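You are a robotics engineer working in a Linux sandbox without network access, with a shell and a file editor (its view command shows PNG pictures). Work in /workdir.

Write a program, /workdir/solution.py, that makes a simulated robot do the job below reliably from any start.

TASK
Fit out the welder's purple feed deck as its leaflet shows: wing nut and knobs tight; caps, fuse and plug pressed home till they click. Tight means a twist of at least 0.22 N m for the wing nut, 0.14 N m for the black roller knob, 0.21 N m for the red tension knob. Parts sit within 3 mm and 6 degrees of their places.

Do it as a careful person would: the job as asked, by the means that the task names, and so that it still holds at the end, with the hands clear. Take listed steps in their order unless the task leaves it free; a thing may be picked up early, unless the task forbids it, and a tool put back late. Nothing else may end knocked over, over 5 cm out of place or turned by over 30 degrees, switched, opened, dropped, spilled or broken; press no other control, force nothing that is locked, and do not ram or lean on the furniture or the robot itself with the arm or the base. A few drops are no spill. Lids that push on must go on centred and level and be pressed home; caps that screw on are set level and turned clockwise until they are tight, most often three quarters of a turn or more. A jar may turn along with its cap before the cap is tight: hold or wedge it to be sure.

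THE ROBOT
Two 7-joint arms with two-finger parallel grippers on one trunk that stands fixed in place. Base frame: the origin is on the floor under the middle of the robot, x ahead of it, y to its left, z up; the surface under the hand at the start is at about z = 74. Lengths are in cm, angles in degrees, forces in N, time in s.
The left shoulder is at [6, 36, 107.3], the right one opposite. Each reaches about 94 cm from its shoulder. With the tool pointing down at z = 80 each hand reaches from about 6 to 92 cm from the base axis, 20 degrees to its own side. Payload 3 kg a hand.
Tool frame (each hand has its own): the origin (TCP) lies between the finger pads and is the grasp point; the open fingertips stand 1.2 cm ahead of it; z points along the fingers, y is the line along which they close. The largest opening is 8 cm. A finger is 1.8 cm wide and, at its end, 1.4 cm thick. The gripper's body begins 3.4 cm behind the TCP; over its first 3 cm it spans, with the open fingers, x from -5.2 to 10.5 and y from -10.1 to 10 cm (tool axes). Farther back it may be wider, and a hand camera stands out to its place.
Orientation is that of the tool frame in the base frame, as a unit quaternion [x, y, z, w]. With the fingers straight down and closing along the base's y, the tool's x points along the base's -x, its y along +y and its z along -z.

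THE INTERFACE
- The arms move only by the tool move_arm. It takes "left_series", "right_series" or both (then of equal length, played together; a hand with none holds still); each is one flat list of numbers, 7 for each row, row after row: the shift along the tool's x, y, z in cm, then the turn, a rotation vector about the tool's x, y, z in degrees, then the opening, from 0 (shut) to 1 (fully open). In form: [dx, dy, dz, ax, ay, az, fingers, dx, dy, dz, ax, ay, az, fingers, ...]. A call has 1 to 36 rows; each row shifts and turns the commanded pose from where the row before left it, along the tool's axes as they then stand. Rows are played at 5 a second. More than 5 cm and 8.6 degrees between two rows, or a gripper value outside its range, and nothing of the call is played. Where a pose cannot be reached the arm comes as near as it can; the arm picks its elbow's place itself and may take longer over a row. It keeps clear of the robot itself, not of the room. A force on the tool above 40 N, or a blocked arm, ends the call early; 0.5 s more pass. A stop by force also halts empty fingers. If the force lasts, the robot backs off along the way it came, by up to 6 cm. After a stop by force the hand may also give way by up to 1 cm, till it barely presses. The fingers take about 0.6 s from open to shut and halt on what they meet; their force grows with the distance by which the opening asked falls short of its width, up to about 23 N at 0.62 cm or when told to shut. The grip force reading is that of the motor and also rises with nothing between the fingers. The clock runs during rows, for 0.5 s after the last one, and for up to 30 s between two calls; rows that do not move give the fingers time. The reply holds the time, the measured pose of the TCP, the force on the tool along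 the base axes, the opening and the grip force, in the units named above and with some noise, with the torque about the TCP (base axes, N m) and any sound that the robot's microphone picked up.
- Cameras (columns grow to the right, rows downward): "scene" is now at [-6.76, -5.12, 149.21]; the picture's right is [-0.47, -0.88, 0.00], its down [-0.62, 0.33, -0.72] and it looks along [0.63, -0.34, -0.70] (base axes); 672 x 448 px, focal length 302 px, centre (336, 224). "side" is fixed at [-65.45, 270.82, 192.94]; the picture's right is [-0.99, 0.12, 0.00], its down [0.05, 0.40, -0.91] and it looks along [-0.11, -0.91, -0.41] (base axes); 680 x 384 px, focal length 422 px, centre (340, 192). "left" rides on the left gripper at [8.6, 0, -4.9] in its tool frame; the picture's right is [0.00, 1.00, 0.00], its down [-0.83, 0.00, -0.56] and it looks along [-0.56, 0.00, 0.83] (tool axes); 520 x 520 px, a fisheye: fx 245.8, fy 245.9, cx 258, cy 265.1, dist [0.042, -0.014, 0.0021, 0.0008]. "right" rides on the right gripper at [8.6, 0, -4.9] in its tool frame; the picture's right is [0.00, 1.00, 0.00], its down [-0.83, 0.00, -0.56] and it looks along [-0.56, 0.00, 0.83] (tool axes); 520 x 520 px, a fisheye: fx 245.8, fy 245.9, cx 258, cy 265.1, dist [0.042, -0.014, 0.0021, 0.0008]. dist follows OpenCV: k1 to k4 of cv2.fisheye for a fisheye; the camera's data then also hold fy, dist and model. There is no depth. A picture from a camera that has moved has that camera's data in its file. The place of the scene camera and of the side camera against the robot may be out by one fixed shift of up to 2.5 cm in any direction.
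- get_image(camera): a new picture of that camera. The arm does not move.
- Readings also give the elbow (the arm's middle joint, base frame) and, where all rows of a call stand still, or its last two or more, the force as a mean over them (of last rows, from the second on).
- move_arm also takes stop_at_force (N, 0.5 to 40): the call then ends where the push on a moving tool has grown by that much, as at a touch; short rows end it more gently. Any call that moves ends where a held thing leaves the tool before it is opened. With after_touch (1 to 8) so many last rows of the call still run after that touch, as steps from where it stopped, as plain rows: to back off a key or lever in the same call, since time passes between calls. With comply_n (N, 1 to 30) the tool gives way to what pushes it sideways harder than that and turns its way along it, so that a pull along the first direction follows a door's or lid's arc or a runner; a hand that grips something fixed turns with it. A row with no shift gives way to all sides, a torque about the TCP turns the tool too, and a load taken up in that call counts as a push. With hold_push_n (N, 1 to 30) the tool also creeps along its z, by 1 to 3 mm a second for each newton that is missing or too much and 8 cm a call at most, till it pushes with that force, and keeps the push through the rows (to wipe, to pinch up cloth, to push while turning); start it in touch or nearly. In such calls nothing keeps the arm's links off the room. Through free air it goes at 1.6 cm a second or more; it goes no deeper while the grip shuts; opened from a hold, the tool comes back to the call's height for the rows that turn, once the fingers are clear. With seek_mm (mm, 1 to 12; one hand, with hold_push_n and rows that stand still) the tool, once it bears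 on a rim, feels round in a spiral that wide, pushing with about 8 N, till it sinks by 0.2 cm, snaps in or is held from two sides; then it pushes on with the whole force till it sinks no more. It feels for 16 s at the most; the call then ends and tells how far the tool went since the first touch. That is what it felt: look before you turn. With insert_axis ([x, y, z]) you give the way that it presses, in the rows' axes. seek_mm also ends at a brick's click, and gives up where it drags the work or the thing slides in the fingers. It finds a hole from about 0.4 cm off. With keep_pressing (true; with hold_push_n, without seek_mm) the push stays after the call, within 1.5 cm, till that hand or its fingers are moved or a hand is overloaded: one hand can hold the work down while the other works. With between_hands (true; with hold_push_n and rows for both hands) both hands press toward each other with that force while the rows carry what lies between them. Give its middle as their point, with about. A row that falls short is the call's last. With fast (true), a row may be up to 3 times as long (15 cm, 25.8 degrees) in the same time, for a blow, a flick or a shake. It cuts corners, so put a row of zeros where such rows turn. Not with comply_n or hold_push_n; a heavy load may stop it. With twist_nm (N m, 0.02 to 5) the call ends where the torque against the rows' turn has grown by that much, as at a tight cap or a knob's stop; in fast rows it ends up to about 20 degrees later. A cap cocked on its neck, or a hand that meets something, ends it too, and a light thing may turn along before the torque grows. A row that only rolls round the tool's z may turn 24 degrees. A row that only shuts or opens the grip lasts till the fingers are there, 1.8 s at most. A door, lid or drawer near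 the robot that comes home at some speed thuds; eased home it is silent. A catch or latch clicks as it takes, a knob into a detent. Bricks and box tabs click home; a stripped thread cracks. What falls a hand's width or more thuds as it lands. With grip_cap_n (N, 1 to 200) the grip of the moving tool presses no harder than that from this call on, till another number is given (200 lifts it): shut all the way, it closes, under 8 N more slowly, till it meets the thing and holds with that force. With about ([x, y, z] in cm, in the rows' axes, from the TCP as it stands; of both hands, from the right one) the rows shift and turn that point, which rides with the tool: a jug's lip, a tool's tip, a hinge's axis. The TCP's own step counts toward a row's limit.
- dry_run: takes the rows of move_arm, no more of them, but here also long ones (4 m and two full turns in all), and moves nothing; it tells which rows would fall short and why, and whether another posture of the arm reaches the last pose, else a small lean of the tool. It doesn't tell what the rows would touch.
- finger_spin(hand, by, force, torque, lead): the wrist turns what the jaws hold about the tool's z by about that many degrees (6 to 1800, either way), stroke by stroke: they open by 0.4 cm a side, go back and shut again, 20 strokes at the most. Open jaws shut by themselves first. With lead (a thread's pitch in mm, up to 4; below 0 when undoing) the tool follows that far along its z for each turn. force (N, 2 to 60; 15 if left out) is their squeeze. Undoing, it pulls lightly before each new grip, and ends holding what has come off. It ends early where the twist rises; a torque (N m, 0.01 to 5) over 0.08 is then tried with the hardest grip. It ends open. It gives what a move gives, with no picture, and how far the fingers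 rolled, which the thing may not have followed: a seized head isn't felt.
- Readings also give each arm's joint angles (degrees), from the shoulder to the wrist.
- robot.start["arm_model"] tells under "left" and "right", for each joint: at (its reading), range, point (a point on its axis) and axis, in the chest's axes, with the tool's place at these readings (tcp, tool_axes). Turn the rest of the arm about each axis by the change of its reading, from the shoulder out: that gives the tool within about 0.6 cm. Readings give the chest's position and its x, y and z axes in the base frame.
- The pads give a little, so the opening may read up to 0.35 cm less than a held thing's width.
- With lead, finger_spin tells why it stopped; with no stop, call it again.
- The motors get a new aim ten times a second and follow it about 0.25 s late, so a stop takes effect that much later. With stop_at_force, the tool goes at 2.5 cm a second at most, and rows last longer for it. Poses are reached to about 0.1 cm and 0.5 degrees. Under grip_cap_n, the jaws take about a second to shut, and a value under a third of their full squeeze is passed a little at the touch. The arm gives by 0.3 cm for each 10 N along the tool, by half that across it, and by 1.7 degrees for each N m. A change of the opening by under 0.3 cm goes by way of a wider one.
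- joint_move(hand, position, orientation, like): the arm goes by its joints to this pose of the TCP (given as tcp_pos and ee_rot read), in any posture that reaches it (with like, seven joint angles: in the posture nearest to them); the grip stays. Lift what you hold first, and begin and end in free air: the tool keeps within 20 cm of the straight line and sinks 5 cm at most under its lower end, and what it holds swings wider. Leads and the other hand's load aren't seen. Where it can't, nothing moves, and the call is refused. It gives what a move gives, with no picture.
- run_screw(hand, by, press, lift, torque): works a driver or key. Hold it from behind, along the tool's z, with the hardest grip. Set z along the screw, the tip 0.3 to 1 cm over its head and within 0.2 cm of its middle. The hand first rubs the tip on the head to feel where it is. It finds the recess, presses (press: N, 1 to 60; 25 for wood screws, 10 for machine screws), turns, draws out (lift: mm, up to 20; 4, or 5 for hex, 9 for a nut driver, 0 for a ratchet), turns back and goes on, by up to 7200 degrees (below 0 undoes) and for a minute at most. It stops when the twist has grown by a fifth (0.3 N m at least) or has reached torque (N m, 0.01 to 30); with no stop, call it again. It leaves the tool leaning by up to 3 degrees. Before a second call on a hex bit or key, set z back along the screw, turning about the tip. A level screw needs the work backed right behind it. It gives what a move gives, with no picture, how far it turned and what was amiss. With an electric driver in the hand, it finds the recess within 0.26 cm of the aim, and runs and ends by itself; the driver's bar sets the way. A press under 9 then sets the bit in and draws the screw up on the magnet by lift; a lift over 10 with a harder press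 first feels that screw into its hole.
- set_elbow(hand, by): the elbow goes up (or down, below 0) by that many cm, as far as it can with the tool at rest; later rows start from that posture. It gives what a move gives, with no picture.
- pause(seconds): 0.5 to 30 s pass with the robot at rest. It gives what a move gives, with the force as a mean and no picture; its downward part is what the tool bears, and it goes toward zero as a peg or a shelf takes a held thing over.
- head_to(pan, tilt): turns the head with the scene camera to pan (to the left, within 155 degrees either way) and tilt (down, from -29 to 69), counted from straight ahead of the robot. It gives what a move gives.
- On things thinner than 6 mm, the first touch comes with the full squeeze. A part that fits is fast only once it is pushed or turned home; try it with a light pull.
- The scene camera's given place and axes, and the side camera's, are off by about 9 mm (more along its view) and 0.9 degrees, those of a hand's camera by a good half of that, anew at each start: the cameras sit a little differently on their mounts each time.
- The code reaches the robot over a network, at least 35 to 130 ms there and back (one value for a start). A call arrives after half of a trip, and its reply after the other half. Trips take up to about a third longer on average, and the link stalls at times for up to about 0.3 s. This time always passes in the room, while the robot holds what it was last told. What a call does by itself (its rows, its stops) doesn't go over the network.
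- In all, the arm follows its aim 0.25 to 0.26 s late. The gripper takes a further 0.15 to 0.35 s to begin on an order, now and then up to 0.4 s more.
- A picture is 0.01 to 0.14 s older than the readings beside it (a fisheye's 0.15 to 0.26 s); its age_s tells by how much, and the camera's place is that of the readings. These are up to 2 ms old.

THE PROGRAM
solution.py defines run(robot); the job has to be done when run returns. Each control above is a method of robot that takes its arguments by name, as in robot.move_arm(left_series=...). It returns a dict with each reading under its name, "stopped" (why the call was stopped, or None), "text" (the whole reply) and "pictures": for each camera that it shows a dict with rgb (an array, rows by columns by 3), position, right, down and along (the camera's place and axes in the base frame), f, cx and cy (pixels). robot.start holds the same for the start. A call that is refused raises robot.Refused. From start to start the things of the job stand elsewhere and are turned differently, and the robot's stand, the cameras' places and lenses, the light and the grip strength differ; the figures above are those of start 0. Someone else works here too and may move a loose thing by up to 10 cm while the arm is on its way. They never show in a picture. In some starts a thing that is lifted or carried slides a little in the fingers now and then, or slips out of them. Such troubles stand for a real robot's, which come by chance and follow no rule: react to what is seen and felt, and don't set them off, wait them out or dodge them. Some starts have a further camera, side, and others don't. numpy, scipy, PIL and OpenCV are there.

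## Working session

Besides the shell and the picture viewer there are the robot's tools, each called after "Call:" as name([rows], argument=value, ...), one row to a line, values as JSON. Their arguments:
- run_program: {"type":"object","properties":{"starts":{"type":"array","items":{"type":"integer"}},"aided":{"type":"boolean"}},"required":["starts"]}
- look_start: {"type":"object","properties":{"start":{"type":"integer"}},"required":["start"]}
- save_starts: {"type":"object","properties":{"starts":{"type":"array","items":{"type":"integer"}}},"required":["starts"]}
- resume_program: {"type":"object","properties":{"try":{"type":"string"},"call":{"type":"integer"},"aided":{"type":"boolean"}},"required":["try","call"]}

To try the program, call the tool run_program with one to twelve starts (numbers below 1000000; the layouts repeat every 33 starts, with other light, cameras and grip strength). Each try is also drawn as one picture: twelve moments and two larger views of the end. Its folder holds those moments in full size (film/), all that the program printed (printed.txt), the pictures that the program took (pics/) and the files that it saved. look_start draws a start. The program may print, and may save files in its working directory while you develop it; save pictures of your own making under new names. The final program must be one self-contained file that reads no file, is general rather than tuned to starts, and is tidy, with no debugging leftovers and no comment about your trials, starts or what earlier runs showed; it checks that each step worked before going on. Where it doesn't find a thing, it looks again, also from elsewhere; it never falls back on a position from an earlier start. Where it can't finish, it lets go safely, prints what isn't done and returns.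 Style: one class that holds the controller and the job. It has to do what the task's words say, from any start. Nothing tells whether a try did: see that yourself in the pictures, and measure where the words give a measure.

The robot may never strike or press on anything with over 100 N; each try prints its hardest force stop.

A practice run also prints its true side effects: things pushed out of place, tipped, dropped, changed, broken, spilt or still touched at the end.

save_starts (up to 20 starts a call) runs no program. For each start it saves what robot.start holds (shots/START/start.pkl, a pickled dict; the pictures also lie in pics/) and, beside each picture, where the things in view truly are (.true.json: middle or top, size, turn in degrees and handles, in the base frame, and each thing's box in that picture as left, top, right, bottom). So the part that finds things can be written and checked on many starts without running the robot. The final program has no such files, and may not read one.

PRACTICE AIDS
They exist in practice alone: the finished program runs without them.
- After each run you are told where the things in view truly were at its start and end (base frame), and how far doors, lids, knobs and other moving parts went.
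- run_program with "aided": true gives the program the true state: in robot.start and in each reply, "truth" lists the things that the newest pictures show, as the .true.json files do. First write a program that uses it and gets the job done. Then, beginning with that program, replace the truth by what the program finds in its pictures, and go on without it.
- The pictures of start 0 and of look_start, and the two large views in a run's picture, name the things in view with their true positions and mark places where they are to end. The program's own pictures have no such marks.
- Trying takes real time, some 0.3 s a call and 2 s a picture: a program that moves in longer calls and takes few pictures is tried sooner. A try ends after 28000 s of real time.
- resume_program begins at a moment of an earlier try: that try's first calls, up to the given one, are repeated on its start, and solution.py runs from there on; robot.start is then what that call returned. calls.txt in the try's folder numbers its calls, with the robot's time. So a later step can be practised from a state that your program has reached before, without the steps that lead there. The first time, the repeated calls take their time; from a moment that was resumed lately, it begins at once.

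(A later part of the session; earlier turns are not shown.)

Call:
run_program(starts=[136,137,138,139,140,141,142,143,144,145,146,147])

```text
start 136: the program ran to its end; ended at 1655 s after 1080 calls; force stops 0; side effects: none; picture: runs/050_start136/film.png
truly, at the start (base frame, cm): brake washer middle [58.2, 3.5, 75.5], turned -90.0 degrees; blue wire spool middle [64.3, -0.5, 79.5], turned -90.0 degrees; spool washer middle [57.6, -3.7, 75.5], turned -92.0 degrees; spool collar middle [74.1, -4.5, 74.7], turned -118.0 degrees; drive roller middle [45.3, -48.6, 74.6], turned 13.0 degrees; inlet guide middle [67.8, -53.9, 75.6], turned -70.0 degrees; outlet guide middle [80.7, -33.4, 75.6], turned -108.0 degrees; pressure arm middle [86.2, -58.5, 75.3], turned -25.0 degrees; idler bearing middle [81.2, -26.8, 74.4], turned -16.0 degrees; wing nut middle [81.1, -9.1, 75.2], turned -99.0 degrees; black roller knob middle [74.3, -48.9, 74.9], turned -17.0 degrees; yellow bearing cap middle [63.5, -49.7, 74.6], turned -82.0 degrees; green pivot cap middle [80.9, -40.5, 74.6], turned 169.0 degrees; red tension knob middle [45.7, -22.6, 75.3], turned 101.0 degrees; orange fuse middle [74.9, -43.4, 75.3], turned 90.0 degrees; polarity plug middle [59.4, -46.0, 75.8], turned 53.0 degrees
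truly, at the end (base frame, cm): blue wire spool middle [65.2, -17.8, 82.4], turned 3.0 degrees; spool washer middle [65.2, -17.9, 84.8], turned 13.0 degrees; spool collar middle [65.2, -17.8, 85.7], turned -103.0 degrees; drive roller middle [63.5, -33.6, 80.6], turned -1.0 degrees; inlet guide middle [65.0, -29.6, 79.6], turned 90.0 degrees; outlet guide middle [65.0, -37.4, 79.6], turned -90.0 degrees; pressure arm middle [67.0, -33.5, 80.5], turned -90.0 degrees; wing nut middle [65.2, -17.8, 87.6], turned -21.0 degrees; black roller knob middle [63.5, -33.5, 82.1], turned 93.0 degrees; green pivot cap middle [67.5, -28.5, 80.9], turned 153.0 degrees; red tension knob middle [67.5, -38.5, 81.5], turned -151.0 degrees; orange fuse middle [58.3, -29.8, 79.3], turned -90.0 degrees; polarity plug middle [58.3, -36.5, 80.0], turned 90.0 degrees; stop pin middle [57.7, 26.0, 76.9], turned -90.0 degrees; stop pin middle [57.7, 20.8, 76.9], turned -90.0 degrees; stop pin middle [62.9, 26.0, 76.9], turned -90.0 degrees
Trying again: the outlet guide slipped out of the fingers.
All parts are fitted.

start 137: the program ran to its end; ended at 1579 s after 994 calls; force stops 1, the hardest at 40 N; side effects: none; picture: runs/050_start137/film.png
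truly, at the start (base frame, cm): brake washer middle [53.2, 8.5, 75.5], turned -90.0 degrees; blue wire spool middle [59.3, 4.5, 79.5], turned -90.0 degrees; spool washer middle [52.6, 0.6, 75.5], turned -88.0 degrees; spool collar middle [68.3, -1.7, 74.7], turned -123.0 degrees; drive roller middle [43.4, -16.1, 74.6], turned -126.0 degrees; inlet guide middle [32.6, -33.5, 75.6], turned -88.0 degrees; outlet guide middle [68.9, -55.3, 75.6], turned -64.0 degrees; pressure arm middle [65.3, -42.2, 75.3], turned -19.0 degrees; idler bearing middle [76.5, -47.3, 74.4], turned -135.0 degrees; wing nut middle [39.9, 8.6, 75.2], turned -148.0 degrees; black roller knob middle [38.9, -49.5, 74.9], turned 118.0 degrees; yellow bearing cap middle [45.2, -34.5, 74.6], turned -142.0 degrees; green pivot cap middle [40.0, -42.6, 74.6], turned 32.0 degrees; red tension knob middle [73.9, -34.1, 75.3], turned -177.0 degrees; orange fuse middle [87.0, -40.2, 75.3], turned 99.0 degrees; polarity plug middle [50.7, -48.2, 75.8], turned 58.0 degrees
truly, at the end (base frame, cm): blue wire spool middle [60.2, -12.7, 82.4], turned 0.0 degrees; spool washer middle [60.2, -12.8, 84.8], turned -149.0 degrees; spool collar middle [60.2, -12.8, 85.7], turned -108.0 degrees; drive roller middle [58.5, -28.5, 80.6], turned -90.0 degrees; inlet guide middle [60.0, -24.6, 79.6], turned -90.0 degrees; outlet guide middle [60.0, -32.4, 79.6], turned 90.0 degrees; pressure arm middle [62.0, -28.5, 80.5], turned -90.0 degrees; wing nut middle [60.2, -12.8, 87.6], turned -15.0 degrees; black roller knob middle [58.5, -28.5, 82.1], turned -145.0 degrees; green pivot cap middle [62.5, -23.5, 80.9], turned 74.0 degrees; red tension knob middle [62.5, -33.5, 81.5], turned -65.0 degrees; orange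 fuse middle [53.3, -24.8, 79.3], turned -90.0 degrees; polarity plug middle [53.3, -31.4, 80.0], turned 90.0 degrees; stop pin middle [52.7, 31.0, 76.9], turned -90.0 degrees; stop pin middle [52.7, 25.8, 76.9], turned -90.0 degrees; stop pin middle [57.9, 31.0, 76.9], turned -90.0 degrees
Trying again: the brake washer slipped out of the fingers.
Trying again: the right arm was stopped on its way (stopped in row 11 (right hand): the force on the tool passed its limit at 40 N (the readings are from after the stop); the commanded pose is now the measured one).
All parts are fitted.

start 138: the program ran to its end; ended at 1764 s after 958 calls; force stops 0; side effects: none; picture: runs/050_start138/film.png
truly, at the start (base frame, cm): brake washer middle [53.2, 8.5, 75.5], turned -90.0 degrees; blue wire spool middle [59.3, 4.5, 79.5], turned -90.0 degrees; spool washer middle [52.9, 0.7, 75.5], turned -94.0 degrees; spool collar middle [80.3, 4.7, 74.7], turned 55.0 degrees; drive roller middle [73.9, -29.8, 74.6], turned 13.0 degrees; inlet guide middle [72.2, -50.1, 75.6], turned 57.0 degrees; outlet guide middle [81.9, -48.8, 75.6], turned -97.0 degrees; pressure arm middle [41.3, -30.6, 75.3], turned -73.0 degrees; idler bearing middle [69.1, -40.5, 74.4], turned 73.0 degrees; wing nut middle [67.8, 12.6, 75.2], turned -137.0 degrees; black roller knob middle [32.5, -35.3, 74.9], turned 85.0 degrees; yellow bearing cap middle [80.1, -40.7, 74.6], turned -110.0 degrees; green pivot cap middle [44.6, -47.4, 74.6], turned 12.0 degrees; red tension knob middle [62.1, -45.7, 75.3], turned -90.0 degrees; orange fuse middle [48.6, -23.7, 75.3], turned 100.0 degrees; polarity plug middle [58.4, -41.8, 75.8], turned -175.0 degrees
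truly, at the end (base frame, cm): blue wire spool middle [60.2, -12.8, 82.4], turned 0.0 degrees; spool washer middle [60.2, -12.8, 84.8], turned -140.0 degrees; spool collar middle [60.2, -12.8, 85.7], turned 70.0 degrees; drive roller middle [58.4, -28.5, 80.6], turned -1.0 degrees; inlet guide middle [59.9, -24.6, 79.6], turned -92.0 degrees; outlet guide middle [59.9, -32.4, 79.6], turned -89.0 degrees; pressure arm middle [61.9, -28.5, 80.5], turned -90.0 degrees; wing nut middle [60.2, -12.8, 87.6], turned 7.0 degrees; black roller knob middle [58.4, -28.5, 82.1], turned 123.0 degrees; green pivot cap middle [62.4, -23.5, 80.9], turned -3.0 degrees; red tension knob middle [62.4, -33.5, 81.5], turned 23.0 degrees; orange fuse middle [48.6, -23.7, 75.3], turned 100.0 degrees; polarity plug middle [58.4, -41.8, 75.8], turned -175.0 degrees; stop pin middle [52.7, 31.0, 76.9], turned -90.0 degrees; stop pin middle [52.7, 25.8, 76.9], turned -90.0 degrees; stop pin middle [57.9, 31.0, 76.9], turned -90.0 degrees
Trying again: the black knob is not where it was.
Trying again: no hand gets round the fuse.
Trying again: no hand gets round the fuse.
Trying again: no hand gets round the fuse.
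Trying again: no hand gets round the fuse.
Trying again: no hand gets round the fuse.
Trying again: no hand gets round the fuse.
Trying again: no hand gets round the fuse.
Trying again: no hand gets round the fuse.
Giving up: the troubles do not end.
Not done: fuse, plug.

start 139: the program ran to its end; ended at 1566 s after 1005 calls; force stops 1, the hardest at 40 N; side effects: none; picture: runs/050_start139/film.png
truly, at the start (base frame, cm): brake washer middle [52.8, 8.1, 75.5], turned -89.0 degrees; blue wire spool middle [59.3, 4.5, 79.5], turned -90.0 degrees; spool washer middle [53.3, 2.2, 75.5], turned -90.0 degrees; spool collar middle [75.2, -28.4, 74.7], turned 46.0 degrees; drive roller middle [42.5, -17.5, 74.6], turned 156.0 degrees; inlet guide middle [75.6, -45.6, 75.6], turned -86.0 degrees; outlet guide middle [83.0, -56.7, 75.6], turned -113.0 degrees; pressure arm middle [38.9, -26.7, 75.3], turned 3.0 degrees; idler bearing middle [73.5, -35.9, 74.4], turned -45.0 degrees; wing nut middle [78.5, 4.5, 75.2], turned 54.0 degrees; black roller knob middle [41.0, -43.2, 74.9], turned -140.0 degrees; yellow bearing cap middle [65.0, -58.1, 74.6], turned 12.0 degrees; green pivot cap middle [47.0, -53.4, 74.6], turned -77.0 degrees; red tension knob middle [54.1, -44.9, 75.3], turned -102.0 degrees; orange fuse middle [46.4, -38.3, 75.3], turned 123.0 degrees; polarity plug middle [78.3, -51.1, 75.8], turned -177.0 degrees
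truly, at the end (base frame, cm): blue wire spool middle [60.2, -12.7, 82.4], turned -2.0 degrees; spool washer middle [60.2, -12.7, 84.8], turned 2.0 degrees; spool collar middle [60.2, -12.7, 85.7], turned 61.0 degrees; drive roller middle [58.5, -28.4, 80.6], turned -180.0 degrees; inlet guide middle [60.0, -24.5, 79.6], turned 90.0 degrees; outlet guide middle [60.0, -32.3, 79.6], turned 90.0 degrees; pressure arm middle [62.0, -28.5, 80.5], turned -90.0 degrees; wing nut middle [60.2, -12.8, 87.6], turned -20.0 degrees; black roller knob middle [58.5, -28.5, 82.1], turned -33.0 degrees; yellow bearing cap middle [61.3, -28.5, 81.8], turned 118.0 degrees; green pivot cap middle [62.5, -23.5, 80.9], turned -16.0 degrees; red tension knob middle [62.5, -33.5, 81.5], turned 10.0 degrees; orange fuse middle [53.3, -24.8, 79.3], turned -90.0 degrees; polarity plug middle [53.3, -31.3, 80.0], turned -90.0 degrees; stop pin middle [52.7, 31.0, 76.9], turned -90.0 degrees; stop pin middle [52.7, 25.8, 76.9], turned -90.0 degrees
Trying again: the drive roller slipped out of the fingers.
All parts are fitted.

start 140: the program ran to its end; ended at 1542 s after 938 calls; force stops 0; side effects: none; picture: runs/050_start140/film.png
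truly, at the start (base frame, cm): brake washer middle [58.2, -1.5, 75.5], turned -90.0 degrees; blue wire spool middle [64.3, -5.5, 79.5], turned -90.0 degrees; spool washer middle [58.2, -9.0, 75.5], turned -90.0 degrees; spool collar middle [80.2, -26.5, 74.7], turned 58.0 degrees; drive roller middle [49.4, -47.0, 74.6], turned -44.0 degrees; inlet guide middle [81.9, -63.9, 75.6], turned -9.0 degrees; outlet guide middle [42.0, -52.5, 75.6], turned -35.0 degrees; pressure arm middle [69.2, -61.4, 75.3], turned 104.0 degrees; idler bearing middle [81.7, -47.6, 74.4], turned 121.0 degrees; wing nut middle [77.7, -34.0, 75.2], turned 120.0 degrees; black roller knob middle [80.9, -42.6, 74.9], turned 89.0 degrees; yellow bearing cap middle [63.6, -60.3, 74.6], turned -71.0 degrees; green pivot cap middle [60.3, -50.4, 74.6], turned 112.0 degrees; red tension knob middle [56.1, -57.0, 75.3], turned -60.0 degrees; orange fuse middle [76.9, -65.7, 75.3], turned -22.0 degrees; polarity plug middle [71.5, -48.2, 75.8], turned -162.0 degrees
truly, at the end (base frame, cm): brake washer middle [65.2, -22.8, 80.0], turned 90.0 degrees; blue wire spool middle [65.2, -22.8, 82.4], turned 0.0 degrees; spool washer middle [65.2, -22.8, 84.8], turned -15.0 degrees; spool collar middle [65.2, -22.8, 85.7], turned 58.0 degrees; drive roller middle [63.5, -38.5, 80.6], turned 0.0 degrees; inlet guide middle [64.9, -34.6, 79.6], turned -90.0 degrees; outlet guide middle [64.9, -42.4, 79.6], turned 90.0 degrees; pressure arm middle [66.9, -38.5, 80.5], turned -90.0 degrees; wing nut middle [65.2, -22.8, 87.6], turned -18.0 degrees; black roller knob middle [63.4, -38.5, 82.1], turned 178.0 degrees; green pivot cap middle [67.5, -33.5, 80.9], turned 37.0 degrees; red tension knob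 middle [67.4, -43.5, 81.5], turned 96.0 degrees; orange fuse middle [58.2, -34.8, 79.3], turned 90.0 degrees; polarity plug middle [58.2, -41.4, 80.0], turned -90.0 degrees; stop pin middle [57.7, 21.0, 76.9], turned -90.0 degrees
Trying again: the pressure arm is not where it was.
All parts are fitted.

start 141: the program ran to its end; ended at 1210 s after 761 calls; force stops 1, the hardest at 40 N; side effects: none; picture: runs/050_start141/film.png
truly, at the start (base frame, cm): brake washer middle [53.2, 8.5, 75.5], turned -90.0 degrees; blue wire spool middle [59.3, 4.5, 79.5], turned -90.0 degrees; spool washer middle [53.2, 1.7, 75.5], turned -88.0 degrees; spool collar middle [46.8, -15.7, 74.7], turned -38.0 degrees; drive roller middle [39.9, -29.0, 74.6], turned 162.0 degrees; inlet guide middle [71.8, -10.2, 75.6], turned 73.0 degrees; outlet guide middle [86.9, -41.4, 75.6], turned -69.0 degrees; pressure arm middle [70.3, -48.5, 75.3], turned -101.0 degrees; idler bearing middle [41.9, -16.0, 74.4], turned -177.0 degrees; wing nut middle [73.3, 3.3, 75.2], turned -118.0 degrees; black roller knob middle [68.8, -38.9, 74.9], turned 69.0 degrees; yellow bearing cap middle [71.4, -23.8, 74.6], turned 125.0 degrees; green pivot cap middle [94.3, -40.7, 74.6], turned 109.0 degrees; red tension knob middle [72.6, -16.5, 75.3], turned -36.0 degrees; orange fuse middle [44.7, -31.3, 75.3], turned -70.0 degrees; polarity plug middle [76.2, -28.0, 75.8], turned -81.0 degrees
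truly, at the end (base frame, cm): blue wire spool middle [60.2, -12.8, 82.4], turned 1.0 degrees; spool washer middle [60.2, -12.8, 84.8], turned -13.0 degrees; spool collar middle [60.2, -12.8, 85.7], turned -23.0 degrees; drive roller middle [58.5, -28.5, 80.6], turned -179.0 degrees; inlet guide middle [60.0, -24.6, 79.6], turned -90.0 degrees; outlet guide middle [59.9, -32.4, 79.6], turned -90.0 degrees; pressure arm middle [62.0, -28.5, 80.5], turned -90.0 degrees; wing nut middle [60.2, -12.8, 87.6], turned -19.0 degrees; black roller knob middle [58.5, -28.5, 82.1], turned -91.0 degrees; green pivot cap middle [62.5, -23.5, 80.9], turned -71.0 degrees; red tension knob middle [62.5, -33.5, 81.5], turned 56.0 degrees; orange fuse middle [53.3, -24.8, 79.3], turned 89.0 degrees; polarity plug middle [53.3, -31.4, 80.0], turned -90.0 degrees; stop pin middle [52.7, 31.0, 76.9], turned -90.0 degrees; stop pin middle [52.7, 25.8, 76.9], turned -90.0 degrees; stop pin middle [57.9, 31.0, 76.9], turned -90.0 degrees
Trying again: the black knob is not where it was.
All parts are fitted.

start 142: the program ran to its end; ended at 1369 s after 863 calls; force stops 0; side effects: none; picture: runs/050_start142/film.png
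truly, at the start (base frame, cm): brake washer middle [63.2, 8.6, 75.5], turned -92.0 degrees; blue wire spool middle [69.3, 4.5, 79.5], turned -90.0 degrees; spool washer middle [62.7, 0.6, 75.5], turned -90.0 degrees; spool collar middle [54.5, -11.2, 74.7], turned 35.0 degrees; drive roller middle [55.2, -32.9, 74.6], turned 26.0 degrees; inlet guide middle [71.1, -53.8, 75.6], turned -121.0 degrees; outlet guide middle [67.1, -48.2, 75.6], turned 137.0 degrees; pressure arm middle [81.8, -33.7, 75.3], turned -87.0 degrees; idler bearing middle [72.2, -39.8, 74.4], turned 142.0 degrees; wing nut middle [48.0, -8.6, 75.2], turned 110.0 degrees; black roller knob middle [44.5, -41.1, 74.9], turned -59.0 degrees; yellow bearing cap middle [65.5, -53.9, 74.6], turned 8.0 degrees; green pivot cap middle [82.5, -24.1, 74.6], turned -162.0 degrees; red tension knob middle [85.7, -44.5, 75.3], turned 154.0 degrees; orange fuse middle [81.6, -53.2, 75.3], turned -26.0 degrees; polarity plug middle [93.7, -45.3, 75.8], turned 116.0 degrees
truly, at the end (base frame, cm): blue wire spool middle [70.2, -12.7, 82.4], turned 2.0 degrees; spool washer middle [70.2, -12.7, 84.8], turned -135.0 degrees; spool collar middle [70.1, -12.8, 85.7], turned 50.0 degrees; drive roller middle [68.5, -28.5, 80.6], turned 0.0 degrees; inlet guide middle [70.0, -24.6, 79.6], turned 91.0 degrees; outlet guide middle [69.9, -32.3, 79.6], turned -90.0 degrees; pressure arm middle [71.9, -28.4, 80.5], turned -90.0 degrees; idler bearing middle [71.3, -28.5, 80.6], turned -172.0 degrees; wing nut middle [70.2, -12.8, 87.6], turned -14.0 degrees; black roller knob middle [68.5, -28.5, 82.1], turned 46.0 degrees; yellow bearing cap middle [71.3, -28.4, 81.7], turned 38.0 degrees; green pivot cap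 middle [72.5, -23.5, 80.9], turned 168.0 degrees; red tension knob middle [72.5, -33.5, 81.5], turned -94.0 degrees; orange fuse middle [63.3, -24.8, 79.3], turned 90.0 degrees; polarity plug middle [63.3, -31.3, 80.0], turned 90.0 degrees; stop pin middle [62.7, 31.0, 76.9], turned -90.0 degrees
All parts are fitted.

start 143: the program ran to its end; ended at 1376 s after 905 calls; force stops 0; side effects: none; picture: runs/050_start143/film.png
truly, at the start (base frame, cm): brake washer middle [53.2, 8.5, 75.5], turned -90.0 degrees; blue wire spool middle [59.3, 4.5, 79.5], turned -90.0 degrees; spool washer middle [53.5, 1.7, 75.5], turned -93.0 degrees; spool collar middle [73.1, -21.7, 74.7], turned 58.0 degrees; drive roller middle [36.8, -51.5, 74.6], turned 178.0 degrees; inlet guide middle [36.5, -33.3, 75.6], turned -166.0 degrees; outlet guide middle [72.6, -50.6, 75.6], turned 163.0 degrees; pressure arm middle [75.1, -35.3, 75.3], turned -86.0 degrees; idler bearing middle [84.0, -45.3, 74.4], turned 152.0 degrees; wing nut middle [69.5, 9.6, 75.2], turned 110.0 degrees; black roller knob middle [58.3, -49.4, 74.9], turned 51.0 degrees; yellow bearing cap middle [46.1, -44.9, 74.6], turned -171.0 degrees; green pivot cap middle [67.5, -46.3, 74.6], turned -128.0 degrees; red tension knob middle [81.7, -35.4, 75.3], turned 117.0 degrees; orange fuse middle [46.5, -40.5, 75.3], turned -40.0 degrees; polarity plug middle [40.8, -28.6, 75.8], turned -179.0 degrees
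truly, at the end (base frame, cm): blue wire spool middle [60.2, -12.8, 82.4], turned -1.0 degrees; spool washer middle [60.2, -12.8, 84.8], turned -17.0 degrees; spool collar middle [60.2, -12.8, 85.7], turned 73.0 degrees; drive roller middle [58.5, -28.5, 80.6], turned 90.0 degrees; inlet guide middle [60.0, -24.6, 79.6], turned -90.0 degrees; outlet guide middle [60.0, -32.4, 79.6], turned 90.0 degrees; pressure arm middle [62.0, -28.5, 80.5], turned -90.0 degrees; wing nut middle [60.2, -12.8, 87.6], turned -19.0 degrees; black roller knob middle [58.5, -28.5, 82.1], turned -122.0 degrees; green pivot cap middle [62.5, -23.5, 80.9], turned -144.0 degrees; red tension knob middle [62.5, -33.5, 81.5], turned -47.0 degrees; orange fuse middle [53.3, -24.8, 79.3], turned 90.0 degrees; polarity plug middle [53.3, -31.4, 80.0], turned -90.0 degrees; stop pin middle [52.7, 31.0, 76.9], turned -90.0 degrees; stop pin middle [52.7, 25.8, 76.9], turned -90.0 degrees; stop pin middle [57.9, 31.0, 76.9], turned -90.0 degrees
Trying again: the right hand finds no way to the drive roller.
Trying again: the black knob is not where it was.
All parts are fitted.

start 144: the program ran to its end; ended at 1344 s after 831 calls; force stops 0; side effects: none; picture: runs/050_start144/film.png
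truly, at the start (base frame, cm): brake washer middle [58.2, 13.5, 75.5], turned -90.0 degrees; blue wire spool middle [64.3, 9.5, 79.5], turned -90.0 degrees; spool washer middle [58.7, 6.5, 75.5], turned -90.0 degrees; spool collar middle [51.9, 4.7, 74.7], turned -49.0 degrees; drive roller middle [57.3, -34.3, 74.6], turned -11.0 degrees; inlet guide middle [57.7, -50.3, 75.6], turned -6.0 degrees; outlet guide middle [82.5, -39.9, 75.6], turned -96.0 degrees; pressure arm middle [48.6, -19.5, 75.3], turned -78.0 degrees; idler bearing middle [82.3, -13.2, 74.4], turned -144.0 degrees; wing nut middle [80.8, 8.0, 75.2], turned 48.0 degrees; black roller knob middle [76.3, -40.3, 74.9], turned -167.0 degrees; yellow bearing cap middle [68.9, -38.1, 74.6], turned 9.0 degrees; green pivot cap middle [70.9, -50.1, 74.6], turned -100.0 degrees; red tension knob middle [75.3, -47.6, 75.3], turned -71.0 degrees; orange fuse middle [76.4, -30.5, 75.3], turned 76.0 degrees; polarity plug middle [63.9, -35.1, 75.8], turned 67.0 degrees
truly, at the end (base frame, cm): blue wire spool middle [65.2, -7.7, 82.4], turned 4.0 degrees; spool washer middle [65.2, -7.8, 84.8], turned -75.0 degrees; spool collar middle [65.2, -7.8, 85.7], turned -34.0 degrees; drive roller middle [63.5, -23.5, 80.6], turned -89.0 degrees; inlet guide middle [65.0, -19.6, 79.6], turned -90.0 degrees; outlet guide middle [65.0, -27.3, 79.6], turned 90.0 degrees; pressure arm middle [67.0, -23.4, 80.5], turned -90.0 degrees; wing nut middle [65.2, -7.8, 87.6], turned 154.0 degrees; black roller knob middle [63.5, -23.5, 82.1], turned -57.0 degrees; green pivot cap middle [67.5, -18.5, 80.9], turned 16.0 degrees; red tension knob middle [67.5, -28.5, 81.5], turned 112.0 degrees; orange fuse middle [58.3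, -19.8, 79.3], turned -90.0 degrees; polarity plug middle [58.3, -26.3, 80.0], turned 90.0 degrees; stop pin middle [57.7, 36.0, 76.9], turned -90.0 degrees; stop pin middle [57.7, 30.8, 76.9], turned -90.0 degrees; stop pin middle [57.7, 25.6, 76.9], turned -90.0 degrees
All parts are fitted.

start 145: the program ran to its end; ended at 1294 s after 844 calls; force stops 0; side effects: none; picture: runs/050_start145/film.png
truly, at the start (base frame, cm): brake washer middle [53.2, 13.5, 75.5], turned -90.0 degrees; blue wire spool middle [59.3, 9.5, 79.5], turned -90.0 degrees; spool washer middle [53.1, 5.9, 75.5], turned -94.0 degrees; spool collar middle [67.2, 4.9, 74.7], turned -48.0 degrees; drive roller middle [47.3, -34.9, 74.6], turned 157.0 degrees; inlet guide middle [47.1, -16.5, 75.6], turned -42.0 degrees; outlet guide middle [72.8, -35.9, 75.6], turned -117.0 degrees; pressure arm middle [64.8, -46.5, 75.3], turned 108.0 degrees; idler bearing middle [50.9, -51.7, 74.4], turned 101.0 degrees; wing nut middle [73.7, 4.7, 75.2], turned -27.0 degrees; black roller knob middle [41.7, -21.7, 74.9], turned 96.0 degrees; yellow bearing cap middle [54.2, -39.2, 74.6], turned 65.0 degrees; green pivot cap middle [70.9, -41.7, 74.6], turned 169.0 degrees; red tension knob middle [73.3, -46.9, 75.3], turned -126.0 degrees; orange fuse middle [74.9, -42.0, 75.3], turned -129.0 degrees; polarity plug middle [37.1, -37.7, 75.8], turned -56.0 degrees
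truly, at the end (base frame, cm): blue wire spool middle [60.2, -7.8, 82.4], turned -3.0 degrees; spool washer middle [60.2, -7.8, 84.8], turned -140.0 degrees; spool collar middle [60.2, -7.8, 85.7], turned -33.0 degrees; drive roller middle [58.4, -23.5, 80.6], turned 179.0 degrees; inlet guide middle [60.0, -19.6, 79.6], turned 90.0 degrees; outlet guide middle [60.0, -27.4, 79.6], turned -89.0 degrees; pressure arm middle [61.9, -23.5, 80.5], turned -91.0 degrees; idler bearing middle [61.3, -23.4, 80.6], turned 175.0 degrees; wing nut middle [60.2, -7.8, 87.6], turned 163.0 degrees; black roller knob middle [58.5, -23.5, 82.1], turned -158.0 degrees; green pivot cap middle [62.5, -18.5, 81.0], turned 155.0 degrees; red tension knob middle [62.5, -28.5, 81.5], turned 41.0 degrees; orange fuse middle [53.3, -19.8, 79.3], turned -91.0 degrees; polarity plug middle [53.3, -26.3, 80.0], turned 90.0 degrees; stop pin middle [52.7, 36.0, 76.9], turned -90.0 degrees; stop pin middle [52.7, 30.8, 76.9], turned -90.0 degrees
Trying again: the drive roller is not where it was.
All parts are fitted.

start 146: the program ran to its end; ended at 1461 s after 944 calls; force stops 0; side effects: none; picture: runs/050_start146/film.png
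truly, at the start (base frame, cm): brake washer middle [53.2, 8.5, 75.5], turned -90.0 degrees; blue wire spool middle [59.3, 4.5, 79.5], turned -90.0 degrees; spool washer middle [52.8, 0.7, 75.5], turned -91.0 degrees; spool collar middle [75.1, 3.0, 74.7], turned -179.0 degrees; drive roller middle [73.7, -49.4, 74.6], turned 128.0 degrees; inlet guide middle [73.3, -55.3, 75.6], turned -126.0 degrees; outlet guide middle [61.7, -54.1, 75.6], turned -26.0 degrees; pressure arm middle [71.1, -41.1, 75.3], turned 177.0 degrees; idler bearing middle [79.7, -50.1, 74.4], turned 166.0 degrees; wing nut middle [72.3, 11.7, 75.2], turned -138.0 degrees; black roller knob middle [46.9, -21.1, 74.9], turned 170.0 degrees; yellow bearing cap middle [70.8, -23.0, 74.6], turned 78.0 degrees; green pivot cap middle [35.4, -32.4, 74.6], turned -140.0 degrees; red tension knob middle [51.9, -42.9, 75.3], turned -70.0 degrees; orange fuse middle [60.5, -49.6, 75.3], turned -55.0 degrees; polarity plug middle [59.7, -44.3, 75.8], turned 21.0 degrees
truly, at the end (base frame, cm): blue wire spool middle [60.2, -12.8, 82.4], turned 4.0 degrees; spool washer middle [60.2, -12.8, 84.8], turned -137.0 degrees; spool collar middle [60.2, -12.8, 85.7], turned -164.0 degrees; drive roller middle [58.5, -28.5, 80.6], turned -179.0 degrees; inlet guide middle [60.0, -24.6, 79.6], turned -90.0 degrees; outlet guide middle [60.0, -32.4, 79.6], turned 90.0 degrees; pressure arm middle [62.0, -28.5, 80.5], turned -90.0 degrees; wing nut middle [60.2, -12.8, 87.6], turned 157.0 degrees; black roller knob middle [58.5, -28.5, 82.1], turned -85.0 degrees; green pivot cap middle [62.5, -23.5, 80.9], turned -140.0 degrees; red tension knob middle [62.5, -33.5, 81.5], turned 38.0 degrees; orange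 fuse middle [53.3, -24.8, 79.3], turned 90.0 degrees; polarity plug middle [53.3, -31.4, 80.0], turned 90.0 degrees; stop pin middle [52.7, 31.0, 76.9], turned -90.0 degrees; stop pin middle [52.7, 25.8, 76.9], turned -90.0 degrees; stop pin middle [57.9, 31.0, 76.9], turned -90.0 degrees
All parts are fitted.

start 147: the program ran to its end; ended at 1294 s after 823 calls; force stops 0; side effects: none; picture: runs/050_start147/film.png
truly, at the start (base frame, cm): brake washer middle [53.2, 8.5, 75.5], turned -90.0 degrees; blue wire spool middle [59.3, 4.5, 79.5], turned -90.0 degrees; spool washer middle [53.5, 1.0, 75.5], turned -95.0 degrees; spool collar middle [37.5, -11.2, 74.7], turned 57.0 degrees; drive roller middle [47.5, -15.6, 74.6], turned -57.0 degrees; inlet guide middle [43.0, -27.2, 75.6], turned 138.0 degrees; outlet guide middle [60.0, -54.7, 75.6], turned -152.0 degrees; pressure arm middle [55.2, -44.9, 75.3], turned -92.0 degrees; idler bearing middle [77.6, -33.7, 74.4], turned -67.0 degrees; wing nut middle [74.8, 0.2, 75.2], turned 6.0 degrees; black roller knob middle [67.1, -42.8, 74.9], turned -45.0 degrees; yellow bearing cap middle [73.4, -31.2, 74.6], turned 151.0 degrees; green pivot cap middle [68.4, -51.0, 74.6], turned 70.0 degrees; red tension knob middle [63.7, -49.2, 75.3], turned -81.0 degrees; orange fuse middle [80.8, -42.6, 75.3], turned -83.0 degrees; polarity plug middle [73.1, -46.1, 75.8], turned -128.0 degrees
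truly, at the end (base frame, cm): blue wire spool middle [60.2, -12.7, 82.4], turned -1.0 degrees; spool washer middle [60.1, -12.8, 84.8], turned -20.0 degrees; spool collar middle [60.2, -12.8, 85.7], turned 72.0 degrees; drive roller middle [58.5, -28.4, 80.6], turned 0.0 degrees; inlet guide middle [60.0, -24.5, 79.6], turned -90.0 degrees; outlet guide middle [59.9, -32.4, 79.6], turned -90.0 degrees; pressure arm middle [61.9, -28.4, 80.5], turned -90.0 degrees; wing nut middle [60.2, -12.8, 87.6], turned 161.0 degrees; black roller knob middle [58.5, -28.5, 82.1], turned 70.0 degrees; green pivot cap middle [62.5, -23.5, 80.9], turned 115.0 degrees; red tension knob middle [62.5, -33.5, 81.5], turned 52.0 degrees; orange fuse middle [53.3, -24.8, 79.3], turned 90.0 degrees; polarity plug middle [53.3, -31.4, 80.0], turned -90.0 degrees; stop pin middle [52.7, 31.0, 76.9], turned -90.0 degrees; stop pin middle [52.7, 25.8, 76.9], turned -90.0 degrees; stop pin middle [57.9, 31.0, 76.9], turned -90.0 degrees
Trying again: the drive roller is not where it was.
All parts are fitted.
```

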